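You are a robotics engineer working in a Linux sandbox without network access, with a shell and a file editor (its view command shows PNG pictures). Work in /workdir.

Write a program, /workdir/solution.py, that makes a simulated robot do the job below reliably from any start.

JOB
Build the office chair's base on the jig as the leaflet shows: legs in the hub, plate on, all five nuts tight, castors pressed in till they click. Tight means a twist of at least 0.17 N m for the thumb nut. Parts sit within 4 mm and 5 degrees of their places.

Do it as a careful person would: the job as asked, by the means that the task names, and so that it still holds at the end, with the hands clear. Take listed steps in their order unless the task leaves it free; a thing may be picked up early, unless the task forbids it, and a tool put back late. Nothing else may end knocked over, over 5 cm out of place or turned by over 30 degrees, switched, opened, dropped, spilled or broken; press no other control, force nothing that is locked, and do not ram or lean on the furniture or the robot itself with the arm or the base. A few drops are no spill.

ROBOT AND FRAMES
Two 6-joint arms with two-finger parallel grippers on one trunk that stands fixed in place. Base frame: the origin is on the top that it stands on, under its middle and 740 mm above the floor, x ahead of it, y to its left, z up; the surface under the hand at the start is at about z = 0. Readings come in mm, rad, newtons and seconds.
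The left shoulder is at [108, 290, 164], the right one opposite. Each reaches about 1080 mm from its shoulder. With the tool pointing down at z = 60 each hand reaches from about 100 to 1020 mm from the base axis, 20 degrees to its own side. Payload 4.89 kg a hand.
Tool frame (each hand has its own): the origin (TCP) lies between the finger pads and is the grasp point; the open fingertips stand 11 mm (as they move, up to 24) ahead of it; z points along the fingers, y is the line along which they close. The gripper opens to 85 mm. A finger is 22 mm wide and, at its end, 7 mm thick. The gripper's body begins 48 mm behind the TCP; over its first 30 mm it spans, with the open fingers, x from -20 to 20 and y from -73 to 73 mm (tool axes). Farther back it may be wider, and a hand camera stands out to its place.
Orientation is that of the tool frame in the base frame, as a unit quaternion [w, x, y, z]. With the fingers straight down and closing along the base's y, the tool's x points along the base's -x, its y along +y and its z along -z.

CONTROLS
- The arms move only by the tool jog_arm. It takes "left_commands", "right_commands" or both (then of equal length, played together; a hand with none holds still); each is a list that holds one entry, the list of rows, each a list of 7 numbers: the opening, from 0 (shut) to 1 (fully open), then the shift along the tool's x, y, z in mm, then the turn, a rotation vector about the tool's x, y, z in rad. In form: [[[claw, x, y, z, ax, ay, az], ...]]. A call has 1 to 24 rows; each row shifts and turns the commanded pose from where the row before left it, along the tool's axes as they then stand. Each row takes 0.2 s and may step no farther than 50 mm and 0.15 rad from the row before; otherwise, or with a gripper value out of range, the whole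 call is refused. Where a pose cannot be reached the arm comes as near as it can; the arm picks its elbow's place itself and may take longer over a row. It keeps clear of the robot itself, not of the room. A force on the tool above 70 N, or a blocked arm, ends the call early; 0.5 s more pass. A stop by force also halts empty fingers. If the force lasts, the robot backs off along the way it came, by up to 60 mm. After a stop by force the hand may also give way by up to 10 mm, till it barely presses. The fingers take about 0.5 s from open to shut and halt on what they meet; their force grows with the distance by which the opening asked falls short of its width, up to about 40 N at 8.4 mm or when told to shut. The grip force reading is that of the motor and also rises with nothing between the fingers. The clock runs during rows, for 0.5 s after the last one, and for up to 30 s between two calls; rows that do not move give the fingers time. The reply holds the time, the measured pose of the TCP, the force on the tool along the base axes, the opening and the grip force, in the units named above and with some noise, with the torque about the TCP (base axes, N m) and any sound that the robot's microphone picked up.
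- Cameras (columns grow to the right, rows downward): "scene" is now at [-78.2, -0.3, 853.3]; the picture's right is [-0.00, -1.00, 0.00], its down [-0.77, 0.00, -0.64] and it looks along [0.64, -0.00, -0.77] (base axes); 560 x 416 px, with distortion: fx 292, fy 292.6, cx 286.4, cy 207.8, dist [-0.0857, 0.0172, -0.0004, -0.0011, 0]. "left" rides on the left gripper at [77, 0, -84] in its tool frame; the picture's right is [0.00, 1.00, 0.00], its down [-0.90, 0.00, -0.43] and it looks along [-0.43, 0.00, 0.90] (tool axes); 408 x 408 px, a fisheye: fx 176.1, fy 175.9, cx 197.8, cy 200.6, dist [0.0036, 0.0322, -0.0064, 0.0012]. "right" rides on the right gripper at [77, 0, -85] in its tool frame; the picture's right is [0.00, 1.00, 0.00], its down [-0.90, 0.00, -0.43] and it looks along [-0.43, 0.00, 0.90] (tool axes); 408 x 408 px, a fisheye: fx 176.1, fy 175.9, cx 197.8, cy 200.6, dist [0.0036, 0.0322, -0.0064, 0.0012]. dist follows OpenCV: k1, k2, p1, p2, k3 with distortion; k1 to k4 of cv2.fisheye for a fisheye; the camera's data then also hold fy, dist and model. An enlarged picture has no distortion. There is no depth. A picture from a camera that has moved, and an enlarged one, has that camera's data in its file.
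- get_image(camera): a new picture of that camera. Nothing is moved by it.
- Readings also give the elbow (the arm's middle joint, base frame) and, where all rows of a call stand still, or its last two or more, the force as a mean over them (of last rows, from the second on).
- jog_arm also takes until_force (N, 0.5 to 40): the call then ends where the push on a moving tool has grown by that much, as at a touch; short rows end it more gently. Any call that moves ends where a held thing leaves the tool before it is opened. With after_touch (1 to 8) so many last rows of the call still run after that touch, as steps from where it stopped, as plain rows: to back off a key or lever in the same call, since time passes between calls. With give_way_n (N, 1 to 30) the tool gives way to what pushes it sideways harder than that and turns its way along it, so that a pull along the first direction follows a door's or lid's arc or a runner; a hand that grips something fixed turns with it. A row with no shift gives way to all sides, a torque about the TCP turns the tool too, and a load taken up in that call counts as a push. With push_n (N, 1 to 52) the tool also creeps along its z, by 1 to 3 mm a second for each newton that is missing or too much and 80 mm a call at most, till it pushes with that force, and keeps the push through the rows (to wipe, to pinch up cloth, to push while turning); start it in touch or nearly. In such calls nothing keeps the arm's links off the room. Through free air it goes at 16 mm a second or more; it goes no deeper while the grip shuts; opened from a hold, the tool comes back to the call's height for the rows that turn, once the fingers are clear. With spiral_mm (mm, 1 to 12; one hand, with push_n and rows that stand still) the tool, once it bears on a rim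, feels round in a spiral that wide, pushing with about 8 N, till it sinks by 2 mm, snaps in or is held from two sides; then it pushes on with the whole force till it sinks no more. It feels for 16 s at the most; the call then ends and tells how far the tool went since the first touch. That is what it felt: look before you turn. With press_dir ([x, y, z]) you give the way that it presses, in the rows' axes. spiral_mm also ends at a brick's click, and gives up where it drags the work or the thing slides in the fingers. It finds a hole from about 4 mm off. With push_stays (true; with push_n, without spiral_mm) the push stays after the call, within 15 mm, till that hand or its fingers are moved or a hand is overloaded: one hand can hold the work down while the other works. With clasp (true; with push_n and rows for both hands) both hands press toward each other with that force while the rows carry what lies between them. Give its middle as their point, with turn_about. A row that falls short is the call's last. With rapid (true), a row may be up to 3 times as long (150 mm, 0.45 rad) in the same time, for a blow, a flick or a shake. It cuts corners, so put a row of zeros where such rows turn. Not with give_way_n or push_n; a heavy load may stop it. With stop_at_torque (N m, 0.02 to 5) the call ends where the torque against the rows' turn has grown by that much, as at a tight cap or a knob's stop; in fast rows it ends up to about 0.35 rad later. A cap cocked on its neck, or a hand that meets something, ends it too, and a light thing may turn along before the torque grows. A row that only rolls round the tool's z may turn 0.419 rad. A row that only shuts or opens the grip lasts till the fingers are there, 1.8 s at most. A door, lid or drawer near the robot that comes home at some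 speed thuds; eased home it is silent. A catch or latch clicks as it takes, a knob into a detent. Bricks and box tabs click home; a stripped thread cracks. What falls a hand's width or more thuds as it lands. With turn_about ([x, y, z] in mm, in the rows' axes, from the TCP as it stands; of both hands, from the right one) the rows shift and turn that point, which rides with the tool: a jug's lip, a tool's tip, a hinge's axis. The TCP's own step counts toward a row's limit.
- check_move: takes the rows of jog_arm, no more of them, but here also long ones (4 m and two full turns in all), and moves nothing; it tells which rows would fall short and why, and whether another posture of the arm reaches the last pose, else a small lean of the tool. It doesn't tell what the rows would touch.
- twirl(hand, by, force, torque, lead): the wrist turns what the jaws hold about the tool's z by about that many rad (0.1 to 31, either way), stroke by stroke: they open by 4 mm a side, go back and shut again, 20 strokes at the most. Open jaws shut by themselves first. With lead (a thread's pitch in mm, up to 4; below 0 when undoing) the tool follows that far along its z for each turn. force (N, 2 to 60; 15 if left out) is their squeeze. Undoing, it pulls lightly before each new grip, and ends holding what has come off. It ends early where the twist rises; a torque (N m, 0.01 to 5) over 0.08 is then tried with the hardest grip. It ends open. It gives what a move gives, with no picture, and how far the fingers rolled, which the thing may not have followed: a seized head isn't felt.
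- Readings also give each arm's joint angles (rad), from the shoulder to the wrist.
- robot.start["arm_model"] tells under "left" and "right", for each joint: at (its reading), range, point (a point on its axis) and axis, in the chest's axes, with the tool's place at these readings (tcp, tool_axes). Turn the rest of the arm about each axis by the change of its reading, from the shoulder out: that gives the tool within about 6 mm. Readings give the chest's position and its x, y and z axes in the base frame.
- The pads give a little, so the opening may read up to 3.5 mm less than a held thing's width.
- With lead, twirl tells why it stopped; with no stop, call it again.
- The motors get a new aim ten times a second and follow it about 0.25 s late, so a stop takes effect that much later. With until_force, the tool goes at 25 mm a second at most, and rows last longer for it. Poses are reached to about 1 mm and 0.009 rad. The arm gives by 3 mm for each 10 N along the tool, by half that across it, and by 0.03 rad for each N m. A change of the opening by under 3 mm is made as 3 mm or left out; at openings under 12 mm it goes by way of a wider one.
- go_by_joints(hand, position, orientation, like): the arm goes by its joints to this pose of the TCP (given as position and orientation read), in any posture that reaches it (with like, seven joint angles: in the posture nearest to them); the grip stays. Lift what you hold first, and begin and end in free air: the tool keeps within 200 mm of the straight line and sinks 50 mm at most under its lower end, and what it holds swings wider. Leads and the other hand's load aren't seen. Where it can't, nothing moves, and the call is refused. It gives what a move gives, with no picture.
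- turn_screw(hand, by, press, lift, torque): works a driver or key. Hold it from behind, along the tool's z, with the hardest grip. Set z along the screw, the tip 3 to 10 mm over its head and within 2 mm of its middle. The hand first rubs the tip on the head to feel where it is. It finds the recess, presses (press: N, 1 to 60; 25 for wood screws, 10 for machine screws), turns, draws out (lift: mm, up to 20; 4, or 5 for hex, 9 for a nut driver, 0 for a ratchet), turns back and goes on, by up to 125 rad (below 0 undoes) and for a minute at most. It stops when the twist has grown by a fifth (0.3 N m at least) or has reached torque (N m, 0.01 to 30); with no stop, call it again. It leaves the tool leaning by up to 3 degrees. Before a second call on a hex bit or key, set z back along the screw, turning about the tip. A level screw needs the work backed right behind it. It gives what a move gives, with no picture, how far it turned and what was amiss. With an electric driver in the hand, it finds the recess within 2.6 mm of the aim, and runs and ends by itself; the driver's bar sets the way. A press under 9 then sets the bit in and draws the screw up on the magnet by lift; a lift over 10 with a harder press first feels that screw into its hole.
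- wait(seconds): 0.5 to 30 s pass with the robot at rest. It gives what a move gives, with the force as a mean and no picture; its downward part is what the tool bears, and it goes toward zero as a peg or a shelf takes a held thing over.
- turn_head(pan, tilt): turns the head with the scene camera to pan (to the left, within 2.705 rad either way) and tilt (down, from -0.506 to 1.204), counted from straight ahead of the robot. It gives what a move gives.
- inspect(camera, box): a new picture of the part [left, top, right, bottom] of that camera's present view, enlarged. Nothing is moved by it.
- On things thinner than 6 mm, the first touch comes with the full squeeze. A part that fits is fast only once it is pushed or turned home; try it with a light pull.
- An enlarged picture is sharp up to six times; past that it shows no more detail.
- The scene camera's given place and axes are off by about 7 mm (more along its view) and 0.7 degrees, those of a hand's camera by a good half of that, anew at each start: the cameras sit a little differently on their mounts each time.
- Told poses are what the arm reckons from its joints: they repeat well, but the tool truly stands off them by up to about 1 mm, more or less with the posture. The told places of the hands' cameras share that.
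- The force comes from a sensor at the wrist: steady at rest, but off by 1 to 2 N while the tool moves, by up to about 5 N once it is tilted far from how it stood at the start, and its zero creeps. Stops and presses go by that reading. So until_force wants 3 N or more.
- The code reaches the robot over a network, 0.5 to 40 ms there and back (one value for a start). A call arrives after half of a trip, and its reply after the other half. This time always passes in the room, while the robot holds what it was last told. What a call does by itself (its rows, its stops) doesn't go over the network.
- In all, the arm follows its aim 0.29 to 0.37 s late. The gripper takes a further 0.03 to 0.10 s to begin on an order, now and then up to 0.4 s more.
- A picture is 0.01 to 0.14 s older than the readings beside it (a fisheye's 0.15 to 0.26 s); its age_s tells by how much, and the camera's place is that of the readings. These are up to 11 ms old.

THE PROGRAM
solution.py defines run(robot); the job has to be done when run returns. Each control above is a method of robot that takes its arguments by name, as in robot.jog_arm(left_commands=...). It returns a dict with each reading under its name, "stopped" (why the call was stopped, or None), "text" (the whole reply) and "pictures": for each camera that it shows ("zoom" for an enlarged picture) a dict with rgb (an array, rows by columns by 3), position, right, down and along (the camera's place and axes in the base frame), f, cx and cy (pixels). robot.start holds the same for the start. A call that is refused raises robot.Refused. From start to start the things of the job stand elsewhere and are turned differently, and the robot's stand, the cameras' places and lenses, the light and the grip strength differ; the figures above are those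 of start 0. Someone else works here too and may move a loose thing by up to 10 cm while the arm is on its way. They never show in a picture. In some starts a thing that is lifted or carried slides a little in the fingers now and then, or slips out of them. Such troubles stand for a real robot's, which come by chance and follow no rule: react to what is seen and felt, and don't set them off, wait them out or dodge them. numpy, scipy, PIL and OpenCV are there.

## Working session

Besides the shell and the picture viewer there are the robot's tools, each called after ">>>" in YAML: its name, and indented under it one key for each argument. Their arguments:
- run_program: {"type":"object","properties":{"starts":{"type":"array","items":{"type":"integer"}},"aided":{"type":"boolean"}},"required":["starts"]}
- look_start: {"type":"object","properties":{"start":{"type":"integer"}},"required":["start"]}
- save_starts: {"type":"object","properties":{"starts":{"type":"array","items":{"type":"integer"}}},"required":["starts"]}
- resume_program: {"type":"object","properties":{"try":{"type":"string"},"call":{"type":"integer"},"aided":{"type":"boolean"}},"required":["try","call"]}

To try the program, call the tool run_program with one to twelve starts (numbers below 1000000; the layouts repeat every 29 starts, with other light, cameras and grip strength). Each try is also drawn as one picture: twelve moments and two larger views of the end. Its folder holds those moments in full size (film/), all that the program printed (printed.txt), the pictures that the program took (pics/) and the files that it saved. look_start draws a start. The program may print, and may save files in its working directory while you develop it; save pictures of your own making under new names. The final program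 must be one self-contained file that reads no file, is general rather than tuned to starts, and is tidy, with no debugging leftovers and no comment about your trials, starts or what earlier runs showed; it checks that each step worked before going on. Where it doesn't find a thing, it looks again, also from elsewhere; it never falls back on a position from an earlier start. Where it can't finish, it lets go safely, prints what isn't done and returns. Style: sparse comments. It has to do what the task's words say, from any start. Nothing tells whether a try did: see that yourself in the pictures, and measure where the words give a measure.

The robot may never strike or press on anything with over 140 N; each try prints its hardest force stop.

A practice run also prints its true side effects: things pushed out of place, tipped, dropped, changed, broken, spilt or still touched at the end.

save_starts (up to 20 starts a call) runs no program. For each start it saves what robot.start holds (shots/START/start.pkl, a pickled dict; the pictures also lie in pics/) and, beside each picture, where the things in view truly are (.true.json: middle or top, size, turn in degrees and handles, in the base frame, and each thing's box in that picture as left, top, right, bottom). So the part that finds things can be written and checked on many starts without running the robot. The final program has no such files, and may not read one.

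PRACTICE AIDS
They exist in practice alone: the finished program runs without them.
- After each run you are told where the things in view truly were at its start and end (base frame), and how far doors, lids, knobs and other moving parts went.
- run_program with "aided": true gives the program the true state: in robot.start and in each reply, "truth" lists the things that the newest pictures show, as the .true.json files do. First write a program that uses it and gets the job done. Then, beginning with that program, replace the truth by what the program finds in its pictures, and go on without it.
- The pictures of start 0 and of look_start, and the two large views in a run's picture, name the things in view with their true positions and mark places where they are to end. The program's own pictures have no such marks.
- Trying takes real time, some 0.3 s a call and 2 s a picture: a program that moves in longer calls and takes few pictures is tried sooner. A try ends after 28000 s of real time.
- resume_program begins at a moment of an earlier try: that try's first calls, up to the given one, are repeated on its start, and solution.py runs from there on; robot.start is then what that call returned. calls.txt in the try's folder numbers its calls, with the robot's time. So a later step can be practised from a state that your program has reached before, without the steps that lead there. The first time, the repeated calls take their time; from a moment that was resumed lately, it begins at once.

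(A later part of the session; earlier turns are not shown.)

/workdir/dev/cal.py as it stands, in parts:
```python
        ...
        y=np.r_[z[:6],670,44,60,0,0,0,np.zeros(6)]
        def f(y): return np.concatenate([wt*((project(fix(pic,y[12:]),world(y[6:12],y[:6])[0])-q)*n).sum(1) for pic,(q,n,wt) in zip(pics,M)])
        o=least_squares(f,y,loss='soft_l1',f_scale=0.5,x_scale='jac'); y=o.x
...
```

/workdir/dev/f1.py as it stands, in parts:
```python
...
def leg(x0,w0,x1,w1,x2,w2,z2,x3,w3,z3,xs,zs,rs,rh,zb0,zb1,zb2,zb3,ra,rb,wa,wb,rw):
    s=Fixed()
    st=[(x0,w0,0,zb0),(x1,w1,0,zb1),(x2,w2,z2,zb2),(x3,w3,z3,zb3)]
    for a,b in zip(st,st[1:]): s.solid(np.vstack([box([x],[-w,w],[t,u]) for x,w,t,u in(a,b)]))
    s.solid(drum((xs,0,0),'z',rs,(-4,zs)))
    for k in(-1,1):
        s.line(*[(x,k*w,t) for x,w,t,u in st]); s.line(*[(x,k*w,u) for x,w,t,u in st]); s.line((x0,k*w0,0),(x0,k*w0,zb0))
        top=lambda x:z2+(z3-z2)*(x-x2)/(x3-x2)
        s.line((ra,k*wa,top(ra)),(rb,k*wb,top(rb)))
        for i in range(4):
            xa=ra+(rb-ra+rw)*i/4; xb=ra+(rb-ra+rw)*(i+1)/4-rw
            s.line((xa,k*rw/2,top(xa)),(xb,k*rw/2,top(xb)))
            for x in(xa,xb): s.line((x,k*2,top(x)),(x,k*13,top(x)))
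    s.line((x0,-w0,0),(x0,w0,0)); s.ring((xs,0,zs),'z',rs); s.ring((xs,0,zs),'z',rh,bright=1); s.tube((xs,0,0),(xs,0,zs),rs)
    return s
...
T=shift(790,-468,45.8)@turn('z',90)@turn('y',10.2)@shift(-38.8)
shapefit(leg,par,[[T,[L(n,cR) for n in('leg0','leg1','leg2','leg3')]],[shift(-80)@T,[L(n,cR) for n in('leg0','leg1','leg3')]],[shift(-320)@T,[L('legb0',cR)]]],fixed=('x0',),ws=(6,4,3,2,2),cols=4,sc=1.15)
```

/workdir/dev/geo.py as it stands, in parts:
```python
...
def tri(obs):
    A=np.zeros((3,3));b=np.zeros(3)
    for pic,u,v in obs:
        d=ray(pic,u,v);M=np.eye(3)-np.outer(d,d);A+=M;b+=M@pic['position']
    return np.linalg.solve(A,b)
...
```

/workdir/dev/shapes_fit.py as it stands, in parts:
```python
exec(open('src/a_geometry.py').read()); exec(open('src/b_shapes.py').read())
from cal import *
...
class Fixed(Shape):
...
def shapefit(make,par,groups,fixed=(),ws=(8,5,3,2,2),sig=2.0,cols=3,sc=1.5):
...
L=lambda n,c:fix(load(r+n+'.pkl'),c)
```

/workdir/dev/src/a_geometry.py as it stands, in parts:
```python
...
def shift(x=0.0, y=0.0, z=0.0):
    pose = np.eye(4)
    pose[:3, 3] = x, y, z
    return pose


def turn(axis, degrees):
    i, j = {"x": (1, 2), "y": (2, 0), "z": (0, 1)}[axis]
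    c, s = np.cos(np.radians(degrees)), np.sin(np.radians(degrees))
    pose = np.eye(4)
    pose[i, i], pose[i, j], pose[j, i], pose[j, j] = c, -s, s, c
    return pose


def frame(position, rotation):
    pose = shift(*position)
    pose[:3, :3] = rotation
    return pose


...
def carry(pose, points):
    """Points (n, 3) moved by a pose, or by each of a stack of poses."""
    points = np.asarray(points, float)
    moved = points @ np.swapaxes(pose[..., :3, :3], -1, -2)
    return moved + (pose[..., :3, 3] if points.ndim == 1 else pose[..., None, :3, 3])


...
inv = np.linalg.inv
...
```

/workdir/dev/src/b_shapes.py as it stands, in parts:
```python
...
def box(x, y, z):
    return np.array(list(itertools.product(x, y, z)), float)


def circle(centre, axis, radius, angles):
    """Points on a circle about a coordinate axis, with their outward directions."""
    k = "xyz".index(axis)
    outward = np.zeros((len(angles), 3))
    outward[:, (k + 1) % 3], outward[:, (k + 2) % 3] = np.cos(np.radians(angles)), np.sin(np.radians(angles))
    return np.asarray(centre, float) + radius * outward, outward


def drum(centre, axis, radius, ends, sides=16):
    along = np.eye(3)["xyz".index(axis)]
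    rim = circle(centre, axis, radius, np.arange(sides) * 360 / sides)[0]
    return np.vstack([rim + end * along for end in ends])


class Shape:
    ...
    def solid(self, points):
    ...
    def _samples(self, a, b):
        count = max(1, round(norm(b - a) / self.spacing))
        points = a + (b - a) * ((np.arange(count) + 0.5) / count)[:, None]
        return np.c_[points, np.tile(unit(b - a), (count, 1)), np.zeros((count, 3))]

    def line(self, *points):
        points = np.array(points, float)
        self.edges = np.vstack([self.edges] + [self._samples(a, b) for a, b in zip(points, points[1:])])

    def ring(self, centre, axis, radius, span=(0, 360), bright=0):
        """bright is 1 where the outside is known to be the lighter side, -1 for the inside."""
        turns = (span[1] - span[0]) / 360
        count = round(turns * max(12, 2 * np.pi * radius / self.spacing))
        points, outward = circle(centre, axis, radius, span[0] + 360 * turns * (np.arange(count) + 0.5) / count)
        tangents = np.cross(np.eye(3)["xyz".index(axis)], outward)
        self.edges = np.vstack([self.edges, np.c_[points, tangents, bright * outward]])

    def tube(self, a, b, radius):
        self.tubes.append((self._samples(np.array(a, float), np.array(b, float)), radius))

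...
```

View /workdir/pics/m.png

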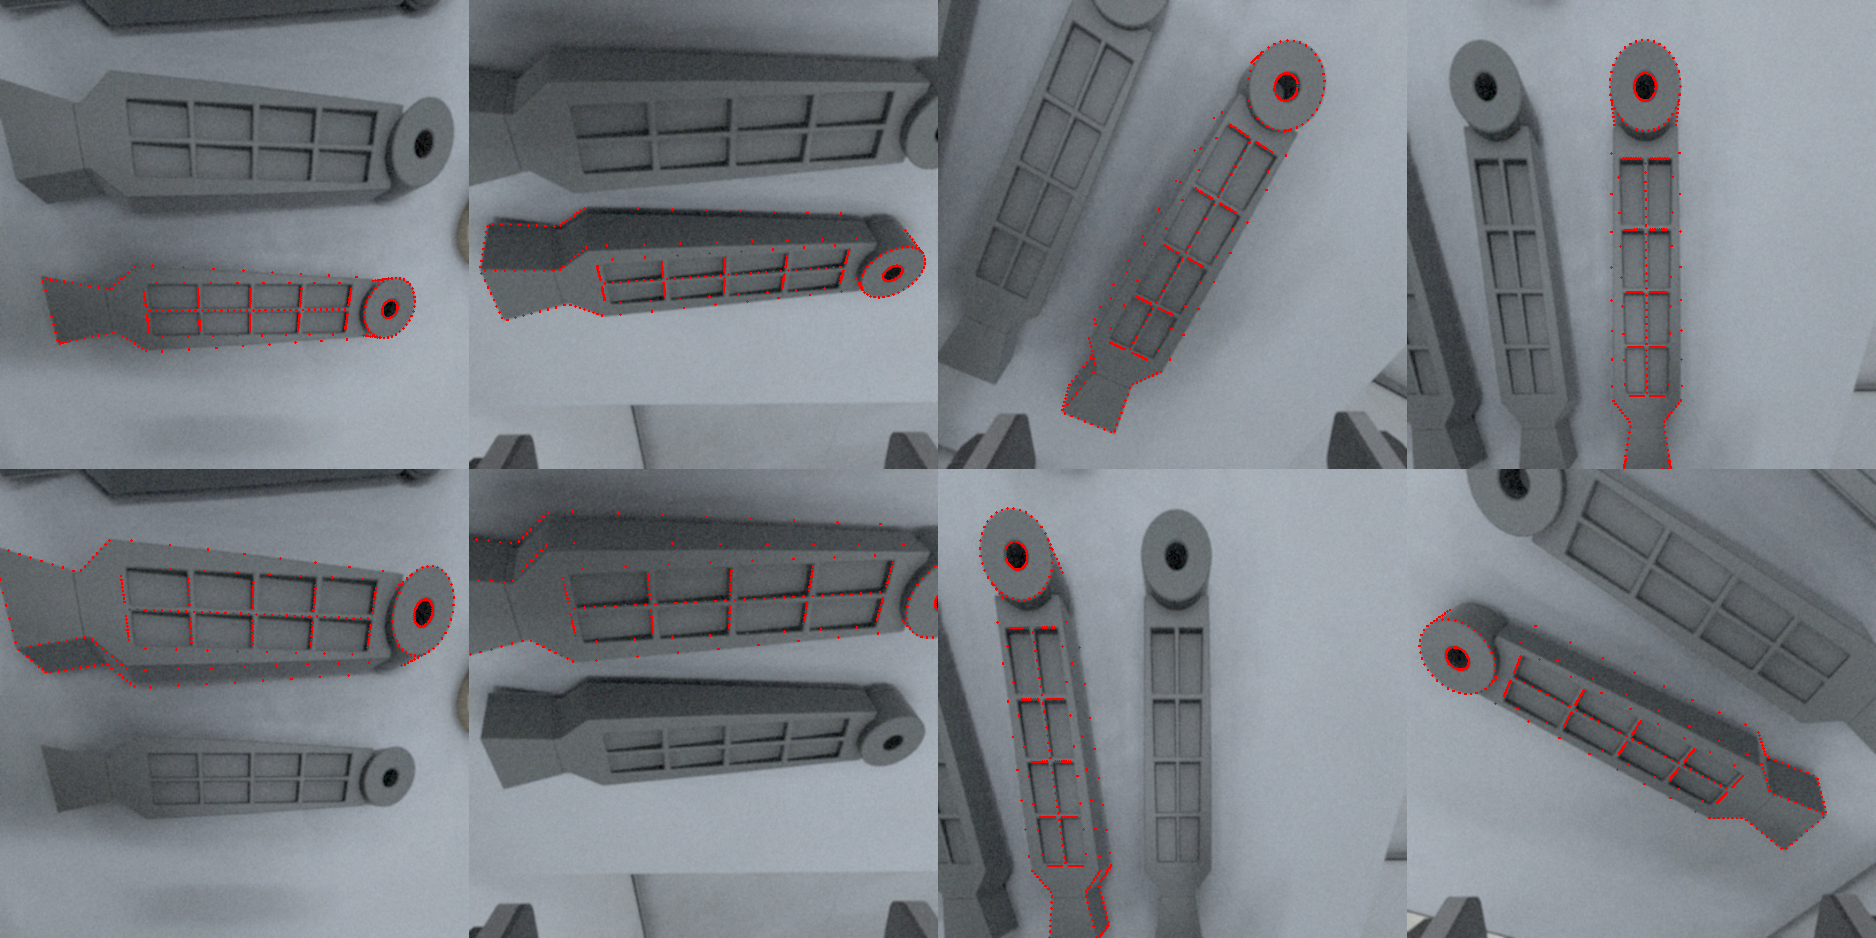

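```bash
cd /workdir/dev; sed -i 's/for pic,(q,n,wt) in zip(pics,M)\])$/for pic,(q,n,wt) in zip(pics,M)]+[y[9:12]*1e6,[1e3*(y[0]-74),1e3*(y[8]-62)]])/' cal.py; python3 cal.py 2>/dev/null | grep joint
python3 - <<'E'
s=open('src/b_shapes.py').read()
s=s.replace('''    def line(self, *points):
        points = np.array(points, float)
        self.edges = np.vstack([self.edges] + [self._samples(a, b) for a, b in zip(points, points[1:])])
''','''    def line(self, *points, bright=(0, 0, 0)):
        """bright points to the lighter side where that is known."""
        points = np.array(points, float)
        rows = np.vstack([self._samples(a, b) for a, b in zip(points, points[1:])])
        rows[:, 6:] = bright
        self.edges = np.vstack([self.edges, rows])
''')
open('src/b_shapes.py','w').write(s)
s=open('f1.py').read()
s=s.replace("s.line((ra,k*wa,top(ra)),(rb,k*wb,top(rb)))","s.line((ra,k*wa,top(ra)),(rb,k*wb,top(rb)),bright=(0,k,0))")
s=s.replace("(xb,k*rw/2,top(xb)))","(xb,k*rw/2,top(xb)),bright=(0,-k,0))")
s=s.replace("for x in(xa,xb): s.line((x,k*2,top(x)),(x,k*13,top(x)))","for x,b in((xa,-1),(xb,1)): s.line((x,k*2,top(x)),(x,k*13,top(x)),bright=(b,0,0))")
s=s.replace("x1=72,","x1=75,").replace("xs=252","xs=253").replace("ws=(6,4,3,2,2)","ws=(6,4,3,2,2,1.5),sig=4")
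s=s.replace("fixed=('x0',)","fixed=('x0','zb0','zb1')")
open('f1.py','w').write(s)
E
python3 f1.py; cp ../pics/m.png ../pics/m1.png
cat > f2.py <<'E'
exec(open('shapes_fit.py').read())
def castor(xw,zw,yf,ro,ri,rt,yt,rs,zt,rc,zc,rh,zh,rd,yd,a0,a1,zr,yi,rin):
    s=Fixed(); c=np.array([xw,0,zw])
    for k in(-1,1):
        s.solid(np.vstack([drum(c,'y',rt,(k*(yt-2),k*(yt+2)),24),drum(c,'y',ro,(k*yf,),24),drum(c,'y',rin,(k*yi,),24)]))
        s.ring(c+[0,k*yf,0],'y',ro,bright=-1); s.ring(c+[0,k*yf,0],'y',ri,bright=1)
        s.ring(c+[0,k*yd,0],'y',rd,(a0,a1)); s.ring(c+[0,k*yi,0],'y',rin,(-80,80))
    s.solid(drum(c,'y',0,(-yd,yd),1).tolist()+[p+[0,k*yd,0] for k in(-1,1) for p in circle(c,'y',rd,np.linspace(a0,a1,7))[0]])
    for a in(a0,a1):
        p=circle(c,'y',rd,[a])[0][0]; s.line(p-[0,yd,0],p+[0,yd,0])
    s.solid(drum((0,0,0),'z',rs,(zt,0))); s.solid(drum((0,0,0),'z',rh,(0,zh)))
    s.tube((0,0,zt+3),(0,0,0),rs); s.tube((0,0,zc),(0,0,zh),rh)
    s.ring((0,0,zc),'z',rh); s.ring((0,0,zh),'z',rh); s.ring((0,0,zt),'z',rc)
    return s
par=dict(xw=20,zw=35,yf=24,ro=23.3,ri=17.3,rt=25,yt=14,rs=5.5,zt=-22,rc=3.5,zc=2.5,rh=8.5,zh=33,rd=28.5,yd=23,a0=96,a1=240,zr=0,yi=7,rin=24)
T=frame((548.7,429.4,24),np.array([[.208,0,-.978],[-.978,0,-.208],[0,1,0]]))@shift(-20,0,-35)
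shapefit(castor,par,[[T,[L(f'cas{i}',cL) for i in range(6)]]],fixed=('zw','zr','rt','yt','yf'),ws=(8,6,4,3,2,2),cols=3,sc=1.3,sig=3)
E
python3 f2.py;  cp ../pics/m.png ../pics/m2.png
cat > f3.py <<'E'
exec(open('shapes_fit.py').read())
def plate(R,t,rh,pc,ro,ri,h):
    s=Fixed(); s.solid(drum((0,0,0),'z',R,(0,t),36))
    s.ring((0,0,t),'z',R); s.ring((0,0,h),'z',ro); s.ring((0,0,h),'z',ri)
    for p in circle((0,0,t),'z',pc,36+72*np.arange(5))[0]: s.ring(p,'z',rh)
    return s
T=shift(826,598.5,0)@turn('z',17-36)
shapefit(plate,dict(R=74,t=2,rh=3.6,pc=57.5,ro=27,ri=24,h=17),[[T,[L(f'pla{i}',cL) for i in range(3)]]],fixed=('t',),ws=(6,4,3,2,2))
def nut(r,a,z0,rb,h):
    s=Fixed(); s.solid(drum((0,0,0),'z',r-1,(z0,h))); s.solid(drum((0,0,0),'z',rb,(0,z0)))
    t=np.radians(np.arange(33)*360/32); rr=r-a+a*np.cos(8*t)
    for z in(z0,h): s.line(*np.c_[rr*np.cos(t),rr*np.sin(t),0*t+z])
    s.ring((0,0,0),'z',rb); s.tube((0,0,0),(0,0,z0),rb)
    return s
shapefit(nut,dict(r=12,a=.6,z0=9,rb=7,h=21),[[shift(560,594,0)@turn('z',0),[L(f'nut{i}',cL) for i in range(2)]]],fixed=('h',),ws=(10,6,4,3,2,2))
def hubs(R,ri,wi,wo,pc,zs,rs,zf,zb):
    s=Fixed(); xo=np.sqrt(R*R-wo*wo); a=np.degrees(np.arcsin(wo/R))
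    s.solid(drum((0,0,0),'z',R,(zb,zf),30)); s.solid(np.vstack([carry(turn('z',72*k),box([ri],[-wi,wi],[zf,0])) for k in range(5)]))
    for k in range(5):
        t=turn('z',72*k); c=lambda *p:carry(t,p)
        s.line(*c((xo,-wo,0),(ri,-wi,0),(ri,wi,0),(xo,wo,0))); s.ring((0,0,0),'z',R,(72*k+a,72*k+72-a)); s.ring((0,0,zf),'z',R,(72*k-a,72*k+a))
        pts=np.vstack([circle((0,0,0),'z',R,np.linspace(72*k+a,72*k+72-a,6))[0],c((ri,wi,0)),carry(turn('z',72*k+72),[(ri,-wi,0)])])
        s.solid(np.vstack([pts,pts+[0,0,zf]]))
        s.ring(circle((0,0,zs),'z',pc,[72*k+36])[0][0],'z',rs,bright=-1)
    return s
shapefit(hubs,dict(R=74,ri=38.3,wi=19.2,wo=13.3,pc=57.5,zs=12,rs=2.3,zf=-40,zb=-50),[[shift(664.5,44.9,62),[L(f'hubL{i}',cL) for i in range(7)]]],fixed=('zb',),ws=(6,4,3,2,2),cols=4,sc=1)
a,b=L('blk0',cL),L('blk1',cL)
def jig(ap,t,x0,x1,w,h):
    s=Fixed(); s.solid(drum((0,0,0),'z',100,(0,1)))
    for k in range(5):
        c=lambda *p:carry(turn('z',72*k),p)
        s.line(*c((-ap,-130,t),(-ap,130,t))); s.line(*c((x0,-w,h),(x0,w,h),(x1,w,h),(x1,-w,h),(x0,-w,h)))
    return s
k=1/1.15
for o in (((207,212),(658-469,272)),((277,241),(680-469,234)),((253,322),(754-469,262)),((183,296),(731-469,297))):
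    P=tri([(a,o[0][0]*k,o[0][1]*k),(b,o[1][0]*k,o[1][1]*k)]); print(carry(inv(shift(664.5,44.9,0)@turn('z',72)),P))
shapefit(jig,dict(ap=218,t=12,x0=212,x1=245,w=17,h=52),[[shift(664.5,44.9,0),[a,b,L('strip0',cL),L('strip1',cL)]]],ws=(10,8,6,4,3,2,2),cols=4,sc=1,sig=5)
E
python3 f3.py
```

```text
joint: shape [74.   38.24 19.26 13.35 23.06 -3.68] pose [664.35  44.95  62.  ] [ 0.  0. -0.] cam [ 0.61  0.   -5.26] [-0.11 -0.21 -0.05] med 0.2125281619227581
joint: shape [74.   38.4  19.14 13.33 23.27 -3.68] pose [664.87  44.69  62.  ] [-0. -0. -0.] cam [-0.91 -0.52 -2.85] [-0.11 -0.03  0.41] med 0.22515514274985682
{'w0': 18.55, 'x1': 75.83, 'w1': 12.01, 'x2': 93.32, 'w2': 24.07, 'z2': 1.87, 'x3': 240.79, 'w3': 17.75, 'z3': 13.29, 'xs': 253.08, 'zs': 20.65, 'rs': 17.8, 'rh': 5.41, 'zb2': -29.4, 'zb3': -5.09, 'ra': 98.18, 'rb': 228.31, 'wa': 14.93, 'wb': 15.03, 'rw': 2.23} med 0.21187811487845615
pose [ 789.85 -507.     53.39] [89.93  9.69  0.03] box centre [ 790.04 -355.91   18.29] [232.08  48.14  59.65]
pose [ 710.03 -506.91   53.36] [89.87  9.65 -0.04] box centre [ 710.38 -355.81   18.35] [232.08  48.14  59.65]
pose [ 469.86 -507.42   52.66] [89.9   9.39  0.49] box centre [ 470.04 -356.15   18.35] [232.08  48.14  59.65]
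offsets [-0.11 -0.59 -0.05 -0.39 -0.05 -0.06 -0.07  0.07 -0.14 -1.28  0.05 -0.95 -0.83  0.05  0.   -0.  ]
{'R': 73.55, 'rh': 3.47, 'pc': 57.07, 'ro': 28.04, 'ri': 24.91, 'h': 15.99} med 0.08933863163953126
pose [825.28 598.72   1.93] [-18.86   0.19  -0.11] box centre [825.29 598.72   2.93] [147.11 147.11   2.  ]
offsets [-0.02 -0.03  0.01 -0.56  0.01 -0.06]
{'r': 13.02, 'a': 0.67, 'z0': 9.85, 'rb': 7.53} med 0.2653217292427505
pose [570.55 593.48  -2.44] [ 4.24  0.6  -0.63] box centre [570.65 593.6    8.06] [24.04 24.04 21.  ]
offsets [  0.05 -11.81  -0.05  -4.03]
{'R': 73.45, 'ri': 37.98, 'wi': 19.16, 'wo': 13.18, 'pc': 56.87, 'zs': 9.31, 'rs': 1.95, 'zf': -41.21} med 0.15246834667378578
pose [664.3   45.01  63.61] [-0.02  0.17  0.09] box centre [664.23  45.05  38.61] [146.9  146.75  50.  ]
offsets [ 0.02  0.24  0.04  0.06 -0.07  0.04  0.16 -0.72 -0.01 -0.65  0.01 -0.17  0.02 -0.15]
[205.51  20.48  41.78]
[238.98  20.66  45.39]
[240.87 -19.16  47.17]
[206.   -21.96  41.89]
{'ap': 218.02, 't': 14.14, 'x0': 206.8, 'x1': 241.47, 'w': 20.0, 'h': 49.86} med 0.38180994683379244
pose [664.02  42.2   -5.41] [ 0.1  -0.15  0.25] box centre [664.02  42.2   -4.91] [200. 200.   1.]
offsets [ 1.55  0.27  0.04  0.82 -0.02 -0.04 -0.1  -0.01]Traceback (most recent call last):
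  File "/workdir/dev/f2.py", line 17, in <module>
    shapefit(castor,par,[[T,[L(f'cas{i}',cL) for i in range(6)]]],fixed=('zw','zr','rt','yt','yf'),ws=(8,6,4,3,2,2),cols=3,sc=1.3,sig=3)
    ~~~~~~~~^^^^^^^^^^^^^^^^^^^^^^^^^^^^^^^^^^^^^^^^^^^^^^^^^^^^^^^^^^^^^^^^^^^^^^^^^^^^^^^^^^^^^^^^^^^^^^^^^^^^^^^^^^^^^^^^^^^^^^^^^^^^
  File "<string>", line 50, in shapefit
    return func(*args, **kwargs)
    result = trf(vector_fun.fun, vector_fun.jac, x0, f0, J0, lb, ub, ftol, xtol,
                 gtol, max_nfev, x_scale, loss_function, tr_solver,
                 tr_options.copy(), verbose, callback=callback_wrapped)
    return trf_no_bounds(
        fun, jac, x0, f0, J0, ftol, xtol, gtol, max_nfev, x_scale,
        loss_function, tr_solver, tr_options, verbose, callback=callback)
    f_new = fun(x_new)
    self._update_fun()
    ~~~~~~~~~~~~~~~~^^
    self.f = self.fun_wrapped(xp_copy(self.x))
             ~~~~~~~~~~~~~~~~^^^^^^^^^^^^^^^^^
    return np.atleast_1d(self.fun(x))
                         ~~~~~~~~^^^
    return self.f(x, *self.args, **self.kwargs)
           ~~~~~~^^^^^^^^^^^^^^^^^^^^^^^^^^^^^^
  File "<string>", line 49, in f
ValueError: operands could not be broadcast together with shapes (384,2) (382,2) 
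```

View /workdir/pics/m2.png

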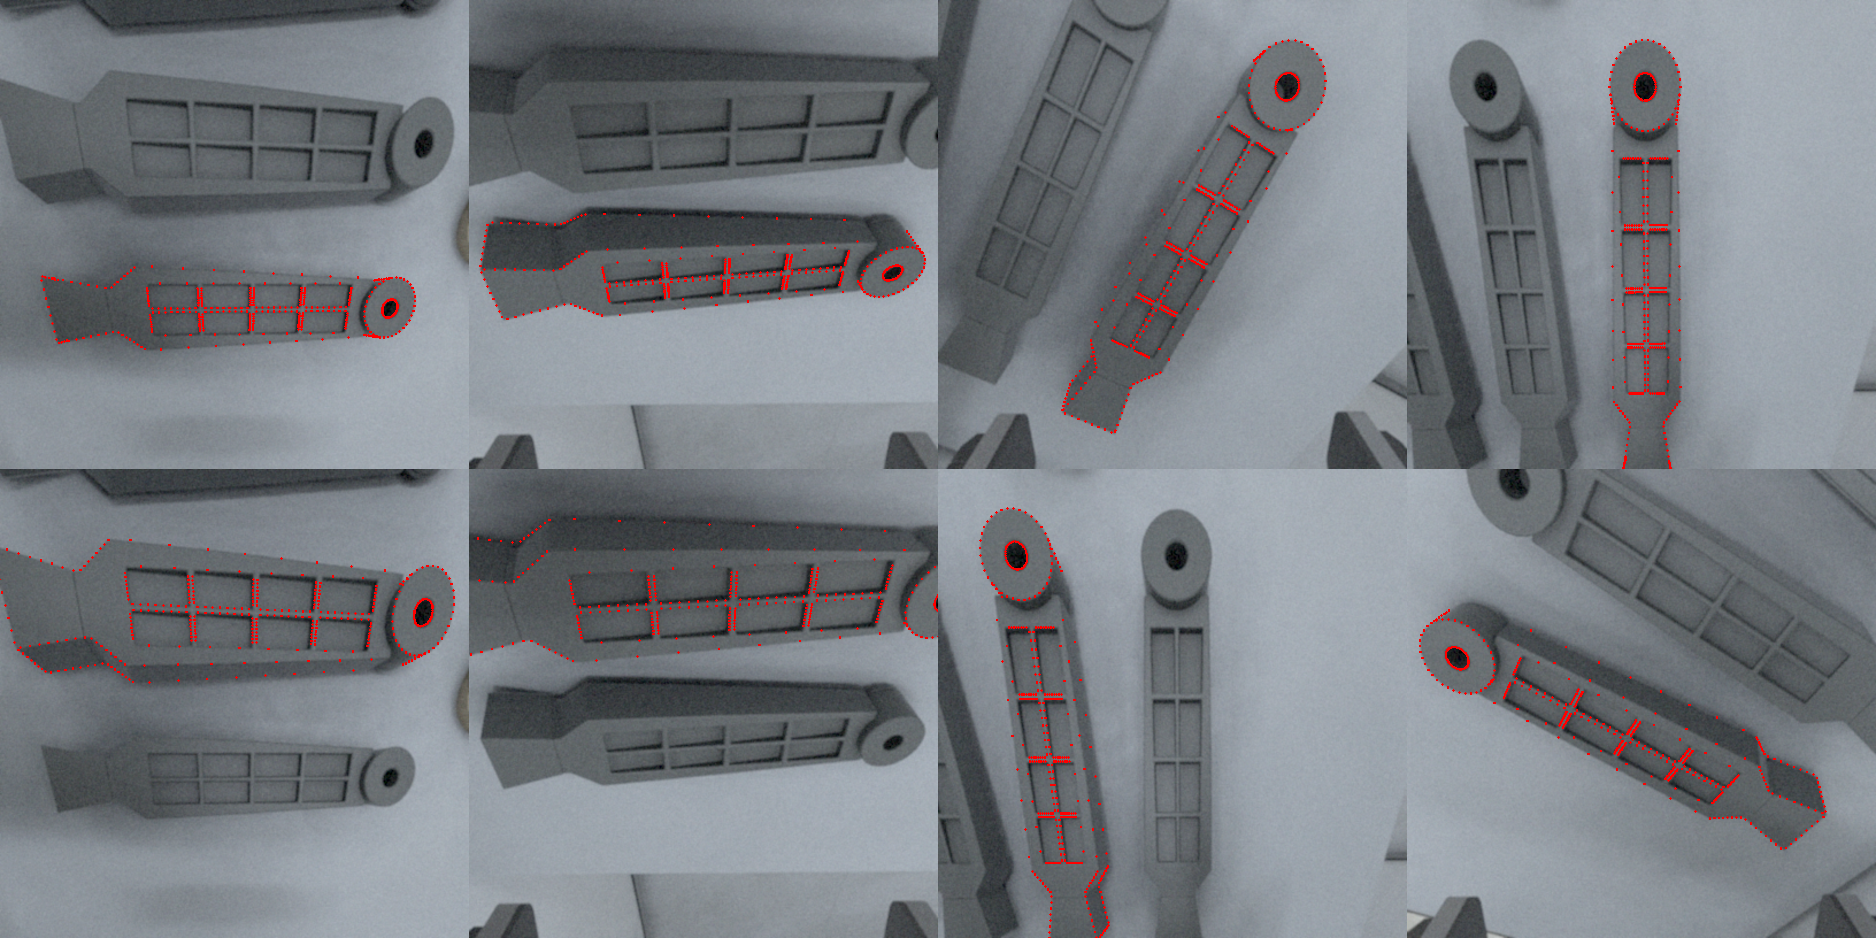

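```bash
cd /workdir; ls; ls dev dev/src; cat dev/src/*.py; cat dev/x0.py
```

```text
dev
pics
runs
shots
solution.py
start0
truth.py
dev:
cal.py
cal10L.npy
cal10R.npy
f1.py
f2.py
f3.py
geo.py
mont.py
shapes_fit.py
src
x0.py

dev/src:
a_geometry.py
b_shapes.py
"""Builds the office chair's base on the jig: legs, clamp plate, thumb nuts, castors.

Lengths are in mm and poses are 4 x 4 matrices in the robot's base frame. Parts are found by fitting
edge models to the pictures, and every grasp and path is checked against a model of the bench.
"""
import itertools
from dataclasses import dataclass, field

import cv2
import numpy as np
from scipy.optimize import least_squares
from scipy.spatial import ConvexHull
from scipy.spatial.transform import Rotation


class Trouble(Exception):
    """A step did not work."""


# ---------------------------------------------------------------- geometry

def shift(x=0.0, y=0.0, z=0.0):
    pose = np.eye(4)
    pose[:3, 3] = x, y, z
    return pose


def turn(axis, degrees):
    i, j = {"x": (1, 2), "y": (2, 0), "z": (0, 1)}[axis]
    c, s = np.cos(np.radians(degrees)), np.sin(np.radians(degrees))
    pose = np.eye(4)
    pose[i, i], pose[i, j], pose[j, i], pose[j, j] = c, -s, s, c
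    return pose


def frame(position, rotation):
    pose = shift(*position)
    pose[:3, :3] = rotation
    return pose


def twist(vector):
    return frame(vector[:3], Rotation.from_rotvec(vector[3:]).as_matrix())


def untwist(pose):
    return np.r_[pose[:3, 3], Rotation.from_matrix(pose[:3, :3]).as_rotvec()]


def carry(pose, points):
    """Points (n, 3) moved by a pose, or by each of a stack of poses."""
    points = np.asarray(points, float)
    moved = points @ np.swapaxes(pose[..., :3, :3], -1, -2)
    return moved + (pose[..., :3, 3] if points.ndim == 1 else pose[..., None, :3, 3])


def unit(vector):
    vector = np.asarray(vector, float)
    return vector / np.maximum(np.linalg.norm(vector, axis=-1, keepdims=True), 1e-9)


def heading(pose):
    return np.degrees(np.arctan2(pose[1, 0], pose[0, 0]))


def lean(pose):
    return np.degrees(np.arccos(np.clip(pose[..., 2, 2], -1, 1)))


def apart(a, b):
    """Distance and angle in degrees between two poses."""
    step = untwist(inv(a) @ b)
    return np.linalg.norm(step[:3]), np.degrees(np.linalg.norm(step[3:]))


inv = np.linalg.inv
norm = np.linalg.norm
DOWN = turn("y", 180)


# ---------------------------------------------------------------- shapes

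def box(x, y, z):
    return np.array(list(itertools.product(x, y, z)), float)


def circle(centre, axis, radius, angles):
    """Points on a circle about a coordinate axis, with their outward directions."""
    k = "xyz".index(axis)
    outward = np.zeros((len(angles), 3))
    outward[:, (k + 1) % 3], outward[:, (k + 2) % 3] = np.cos(np.radians(angles)), np.sin(np.radians(angles))
    return np.asarray(centre, float) + radius * outward, outward


def drum(centre, axis, radius, ends, sides=16):
    along = np.eye(3)["xyz".index(axis)]
    rim = circle(centre, axis, radius, np.arange(sides) * 360 / sides)[0]
    return np.vstack([rim + end * along for end in ends])


class Shape:
    """Convex solids for hiding and clearance, and the edges that show in a picture."""

    def __init__(self, spacing=4.0):
        self.spacing = spacing
        self.solids, self.corners, self.tubes = [], [], []
        self.edges = np.zeros((0, 9))

    def solid(self, points):
        hull = ConvexHull(points)
        self.solids.append(np.unique(hull.equations.round(5), axis=0))
        self.corners.append(hull.points[hull.vertices])
        every = np.vstack(self.corners)
        self.low, self.high = every.min(0), every.max(0)
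        self.centre = (self.low + self.high) / 2
        self.radius = norm(every - self.centre, axis=1).max()
        return self

    def _samples(self, a, b):
        count = max(1, round(norm(b - a) / self.spacing))
        points = a + (b - a) * ((np.arange(count) + 0.5) / count)[:, None]
        return np.c_[points, np.tile(unit(b - a), (count, 1)), np.zeros((count, 3))]

    def line(self, *points, bright=(0, 0, 0)):
        """bright points to the lighter side where that is known."""
        points = np.array(points, float)
        rows = np.vstack([self._samples(a, b) for a, b in zip(points, points[1:])])
        rows[:, 6:] = bright
        self.edges = np.vstack([self.edges, rows])

    def ring(self, centre, axis, radius, span=(0, 360), bright=0):
        """bright is 1 where the outside is known to be the lighter side, -1 for the inside."""
        turns = (span[1] - span[0]) / 360
        count = round(turns * max(12, 2 * np.pi * radius / self.spacing))
        points, outward = circle(centre, axis, radius, span[0] + 360 * turns * (np.arange(count) + 0.5) / count)
        tangents = np.cross(np.eye(3)["xyz".index(axis)], outward)
        self.edges = np.vstack([self.edges, np.c_[points, tangents, bright * outward]])

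    def tube(self, a, b, radius):
        self.tubes.append((self._samples(np.array(a, float), np.array(b, float)), radius))

    def hides(self, points, eye, skin=0.5):
        rays = eye - points
        hidden = np.zeros(len(points), bool)
        for planes in self.solids:
            height = points @ planes[:, :3].T + planes[:, 3] + skin
            rate = rays @ planes[:, :3].T + 1e-9
            crossing = -height / rate
            enter = np.where(rate < 0, crossing, 0).max(1).clip(0)
            hidden |= enter < np.where(rate > 0, crossing, 1).min(1).clip(None, 1)
        return hidden

    def outline(self, eye):
        """Rows of point, tangent and lighter side for the edges seen from eye, in the shape's frame."""
        rows = [self.edges]
        for samples, radius in self.tubes:
            sight = eye - samples[0, :3]
            sight -= samples[0, 3:6] * (sight @ samples[0, 3:6])
            cosine = min(radius / max(norm(sight), 1e-6), 1.0)
            for side in (-1, 1):
                offset = cosine * unit(sight) + side * np.sqrt(1 - cosine ** 2) * np.cross(samples[0, 3:6], unit(sight))
                rows.append(samples + np.r_[radius * offset, np.zeros(6)])
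        rows = np.vstack(rows)
        return rows[~self.hides(rows[:, :3], eye)]

    def distance(self, points):
        """A lower bound of the distance to the surface, below zero inside."""
        return np.min([(points @ planes[:, :3].T + planes[:, 3]).max(-1) for planes in self.solids], axis=0)
import numpy as np, pickle
from scipy.spatial.transform import Rotation as Rot
from PIL import Image
R0 = np.diag([-1.0, 1.0, -1.0])
def rz(a): return Rot.from_euler('z', a, degrees=True).as_matrix()
def ry(a): return Rot.from_euler('y', a, degrees=True).as_matrix()
def rx(a): return Rot.from_euler('x', a, degrees=True).as_matrix()
def q2R(q): return Rot.from_quat([q[1], q[2], q[3], q[0]]).as_matrix()
class X:
    def __init__(s, robot):
        s.r = robot; s.last = robot.start; s.g = {'left': 1.0, 'right': 1.0}; s.n=0; s.cmd={h:s.pose(h) for h in s.g}
    def pose(s, h): return np.array(s.last[h + '_position'], float), q2R(s.last[h + '_orientation'])
    def move(s, h, p, R, step=45, astep=0.14, still=3, **kw):
        p0, Rc = s.cmd[h]; p = np.array(p, float)
        rv = Rot.from_matrix(Rc.T @ R).as_rotvec()
        n = int(max(1, np.ceil(np.linalg.norm(p - p0) / step), np.ceil(np.linalg.norm(rv) / astep)))
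        rows = []
        for i in range(n):
            rows.append([s.g[h], *(Rc.T @ (p - p0) / n), *(rv / n)])
            Rc = Rc @ Rot.from_rotvec(rv / n).as_matrix()
        rows += [[s.g[h],0,0,0,0,0,0]]*still; n=len(rows)
        rows = [[float(v) for v in r] for r in rows]
        for i in range(0, n, 24):
            s.last = s.r.jog_arm(**{h + '_commands': [rows[i:i + 24]]}, **kw)
            if s.last['stopped']: break
        s.cmd[h] = s.pose(h) if s.last['stopped'] else (p, R)
        pm, Rm = s.pose(h)
        print('move', h, np.round(p, 1), 'err', np.round(pm - p, 1), np.round(Rot.from_matrix(Rm @ R.T).as_rotvec() * 1000), s.last['stopped'], s.last[h+'_joint angles'], s.last[h+'_ft_force'], s.last[h+'_ft_torque'], s.last[h+'_gripper_width'])
    def shot(s, cam, name, box=None):
        r = s.r.get_image(camera=cam) if box is None else s.r.inspect(camera=cam, box=box)
        pic = r['pictures'][cam if box is None else 'zoom']
        Image.fromarray(pic['rgb']).save(name + '.png')
        pic['hand']=cam; pic['tcp']=s.pose(cam) if cam!='scene' else None; pickle.dump(pic, open(name + '.pkl', 'wb'))
        return r
CAM = np.array([77.0, 0, -84.5])
CR = np.array([[0, -0.9026, -0.4305], [1, 0, 0], [0, -0.4305, 0.9026]])
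def view(target, dist, yaw, pitch, off=-25):
    # camera at dist from target, looking in direction yaw, pitch below horizontal; target off degrees from the camera axis
    d = rz(yaw) @ np.array([np.cos(np.radians(pitch)), 0, -np.sin(np.radians(pitch))])
    R = rz(yaw) @ ry(pitch - (64.5 - off)) @ R0
    return np.array(target) - dist * d - R @ CAM, R
def proj(pic, P):
    v = np.array(P, float) - pic['position']
    x, y, z = v @ pic['right'], v @ pic['down'], v @ pic['along']
    r = np.hypot(x, y); th = np.arctan2(r, z); k = pic['dist']
    td = th * (1 + k[0] * th**2 + k[1] * th**4 + k[2] * th**6 + k[3] * th**8)
    return pic['cx'] + pic['f'] * td * x / r, pic['cy'] + pic['fy'] * td * y / r
def zoom(x, h, name, P, half):
    pic = dict(x.r.start['pictures'][h]); p, R = x.pose(h); C = R @ CR
    pic.update(position=p + R @ CAM, right=C[:, 0], down=C[:, 1], along=C[:, 2])
    u, v = proj(pic, P)
    x.shot(h, name, [int(max(0,u - half)), int(max(0,v - half)), int(min(408,u + half)), int(min(408,v + half))])
```

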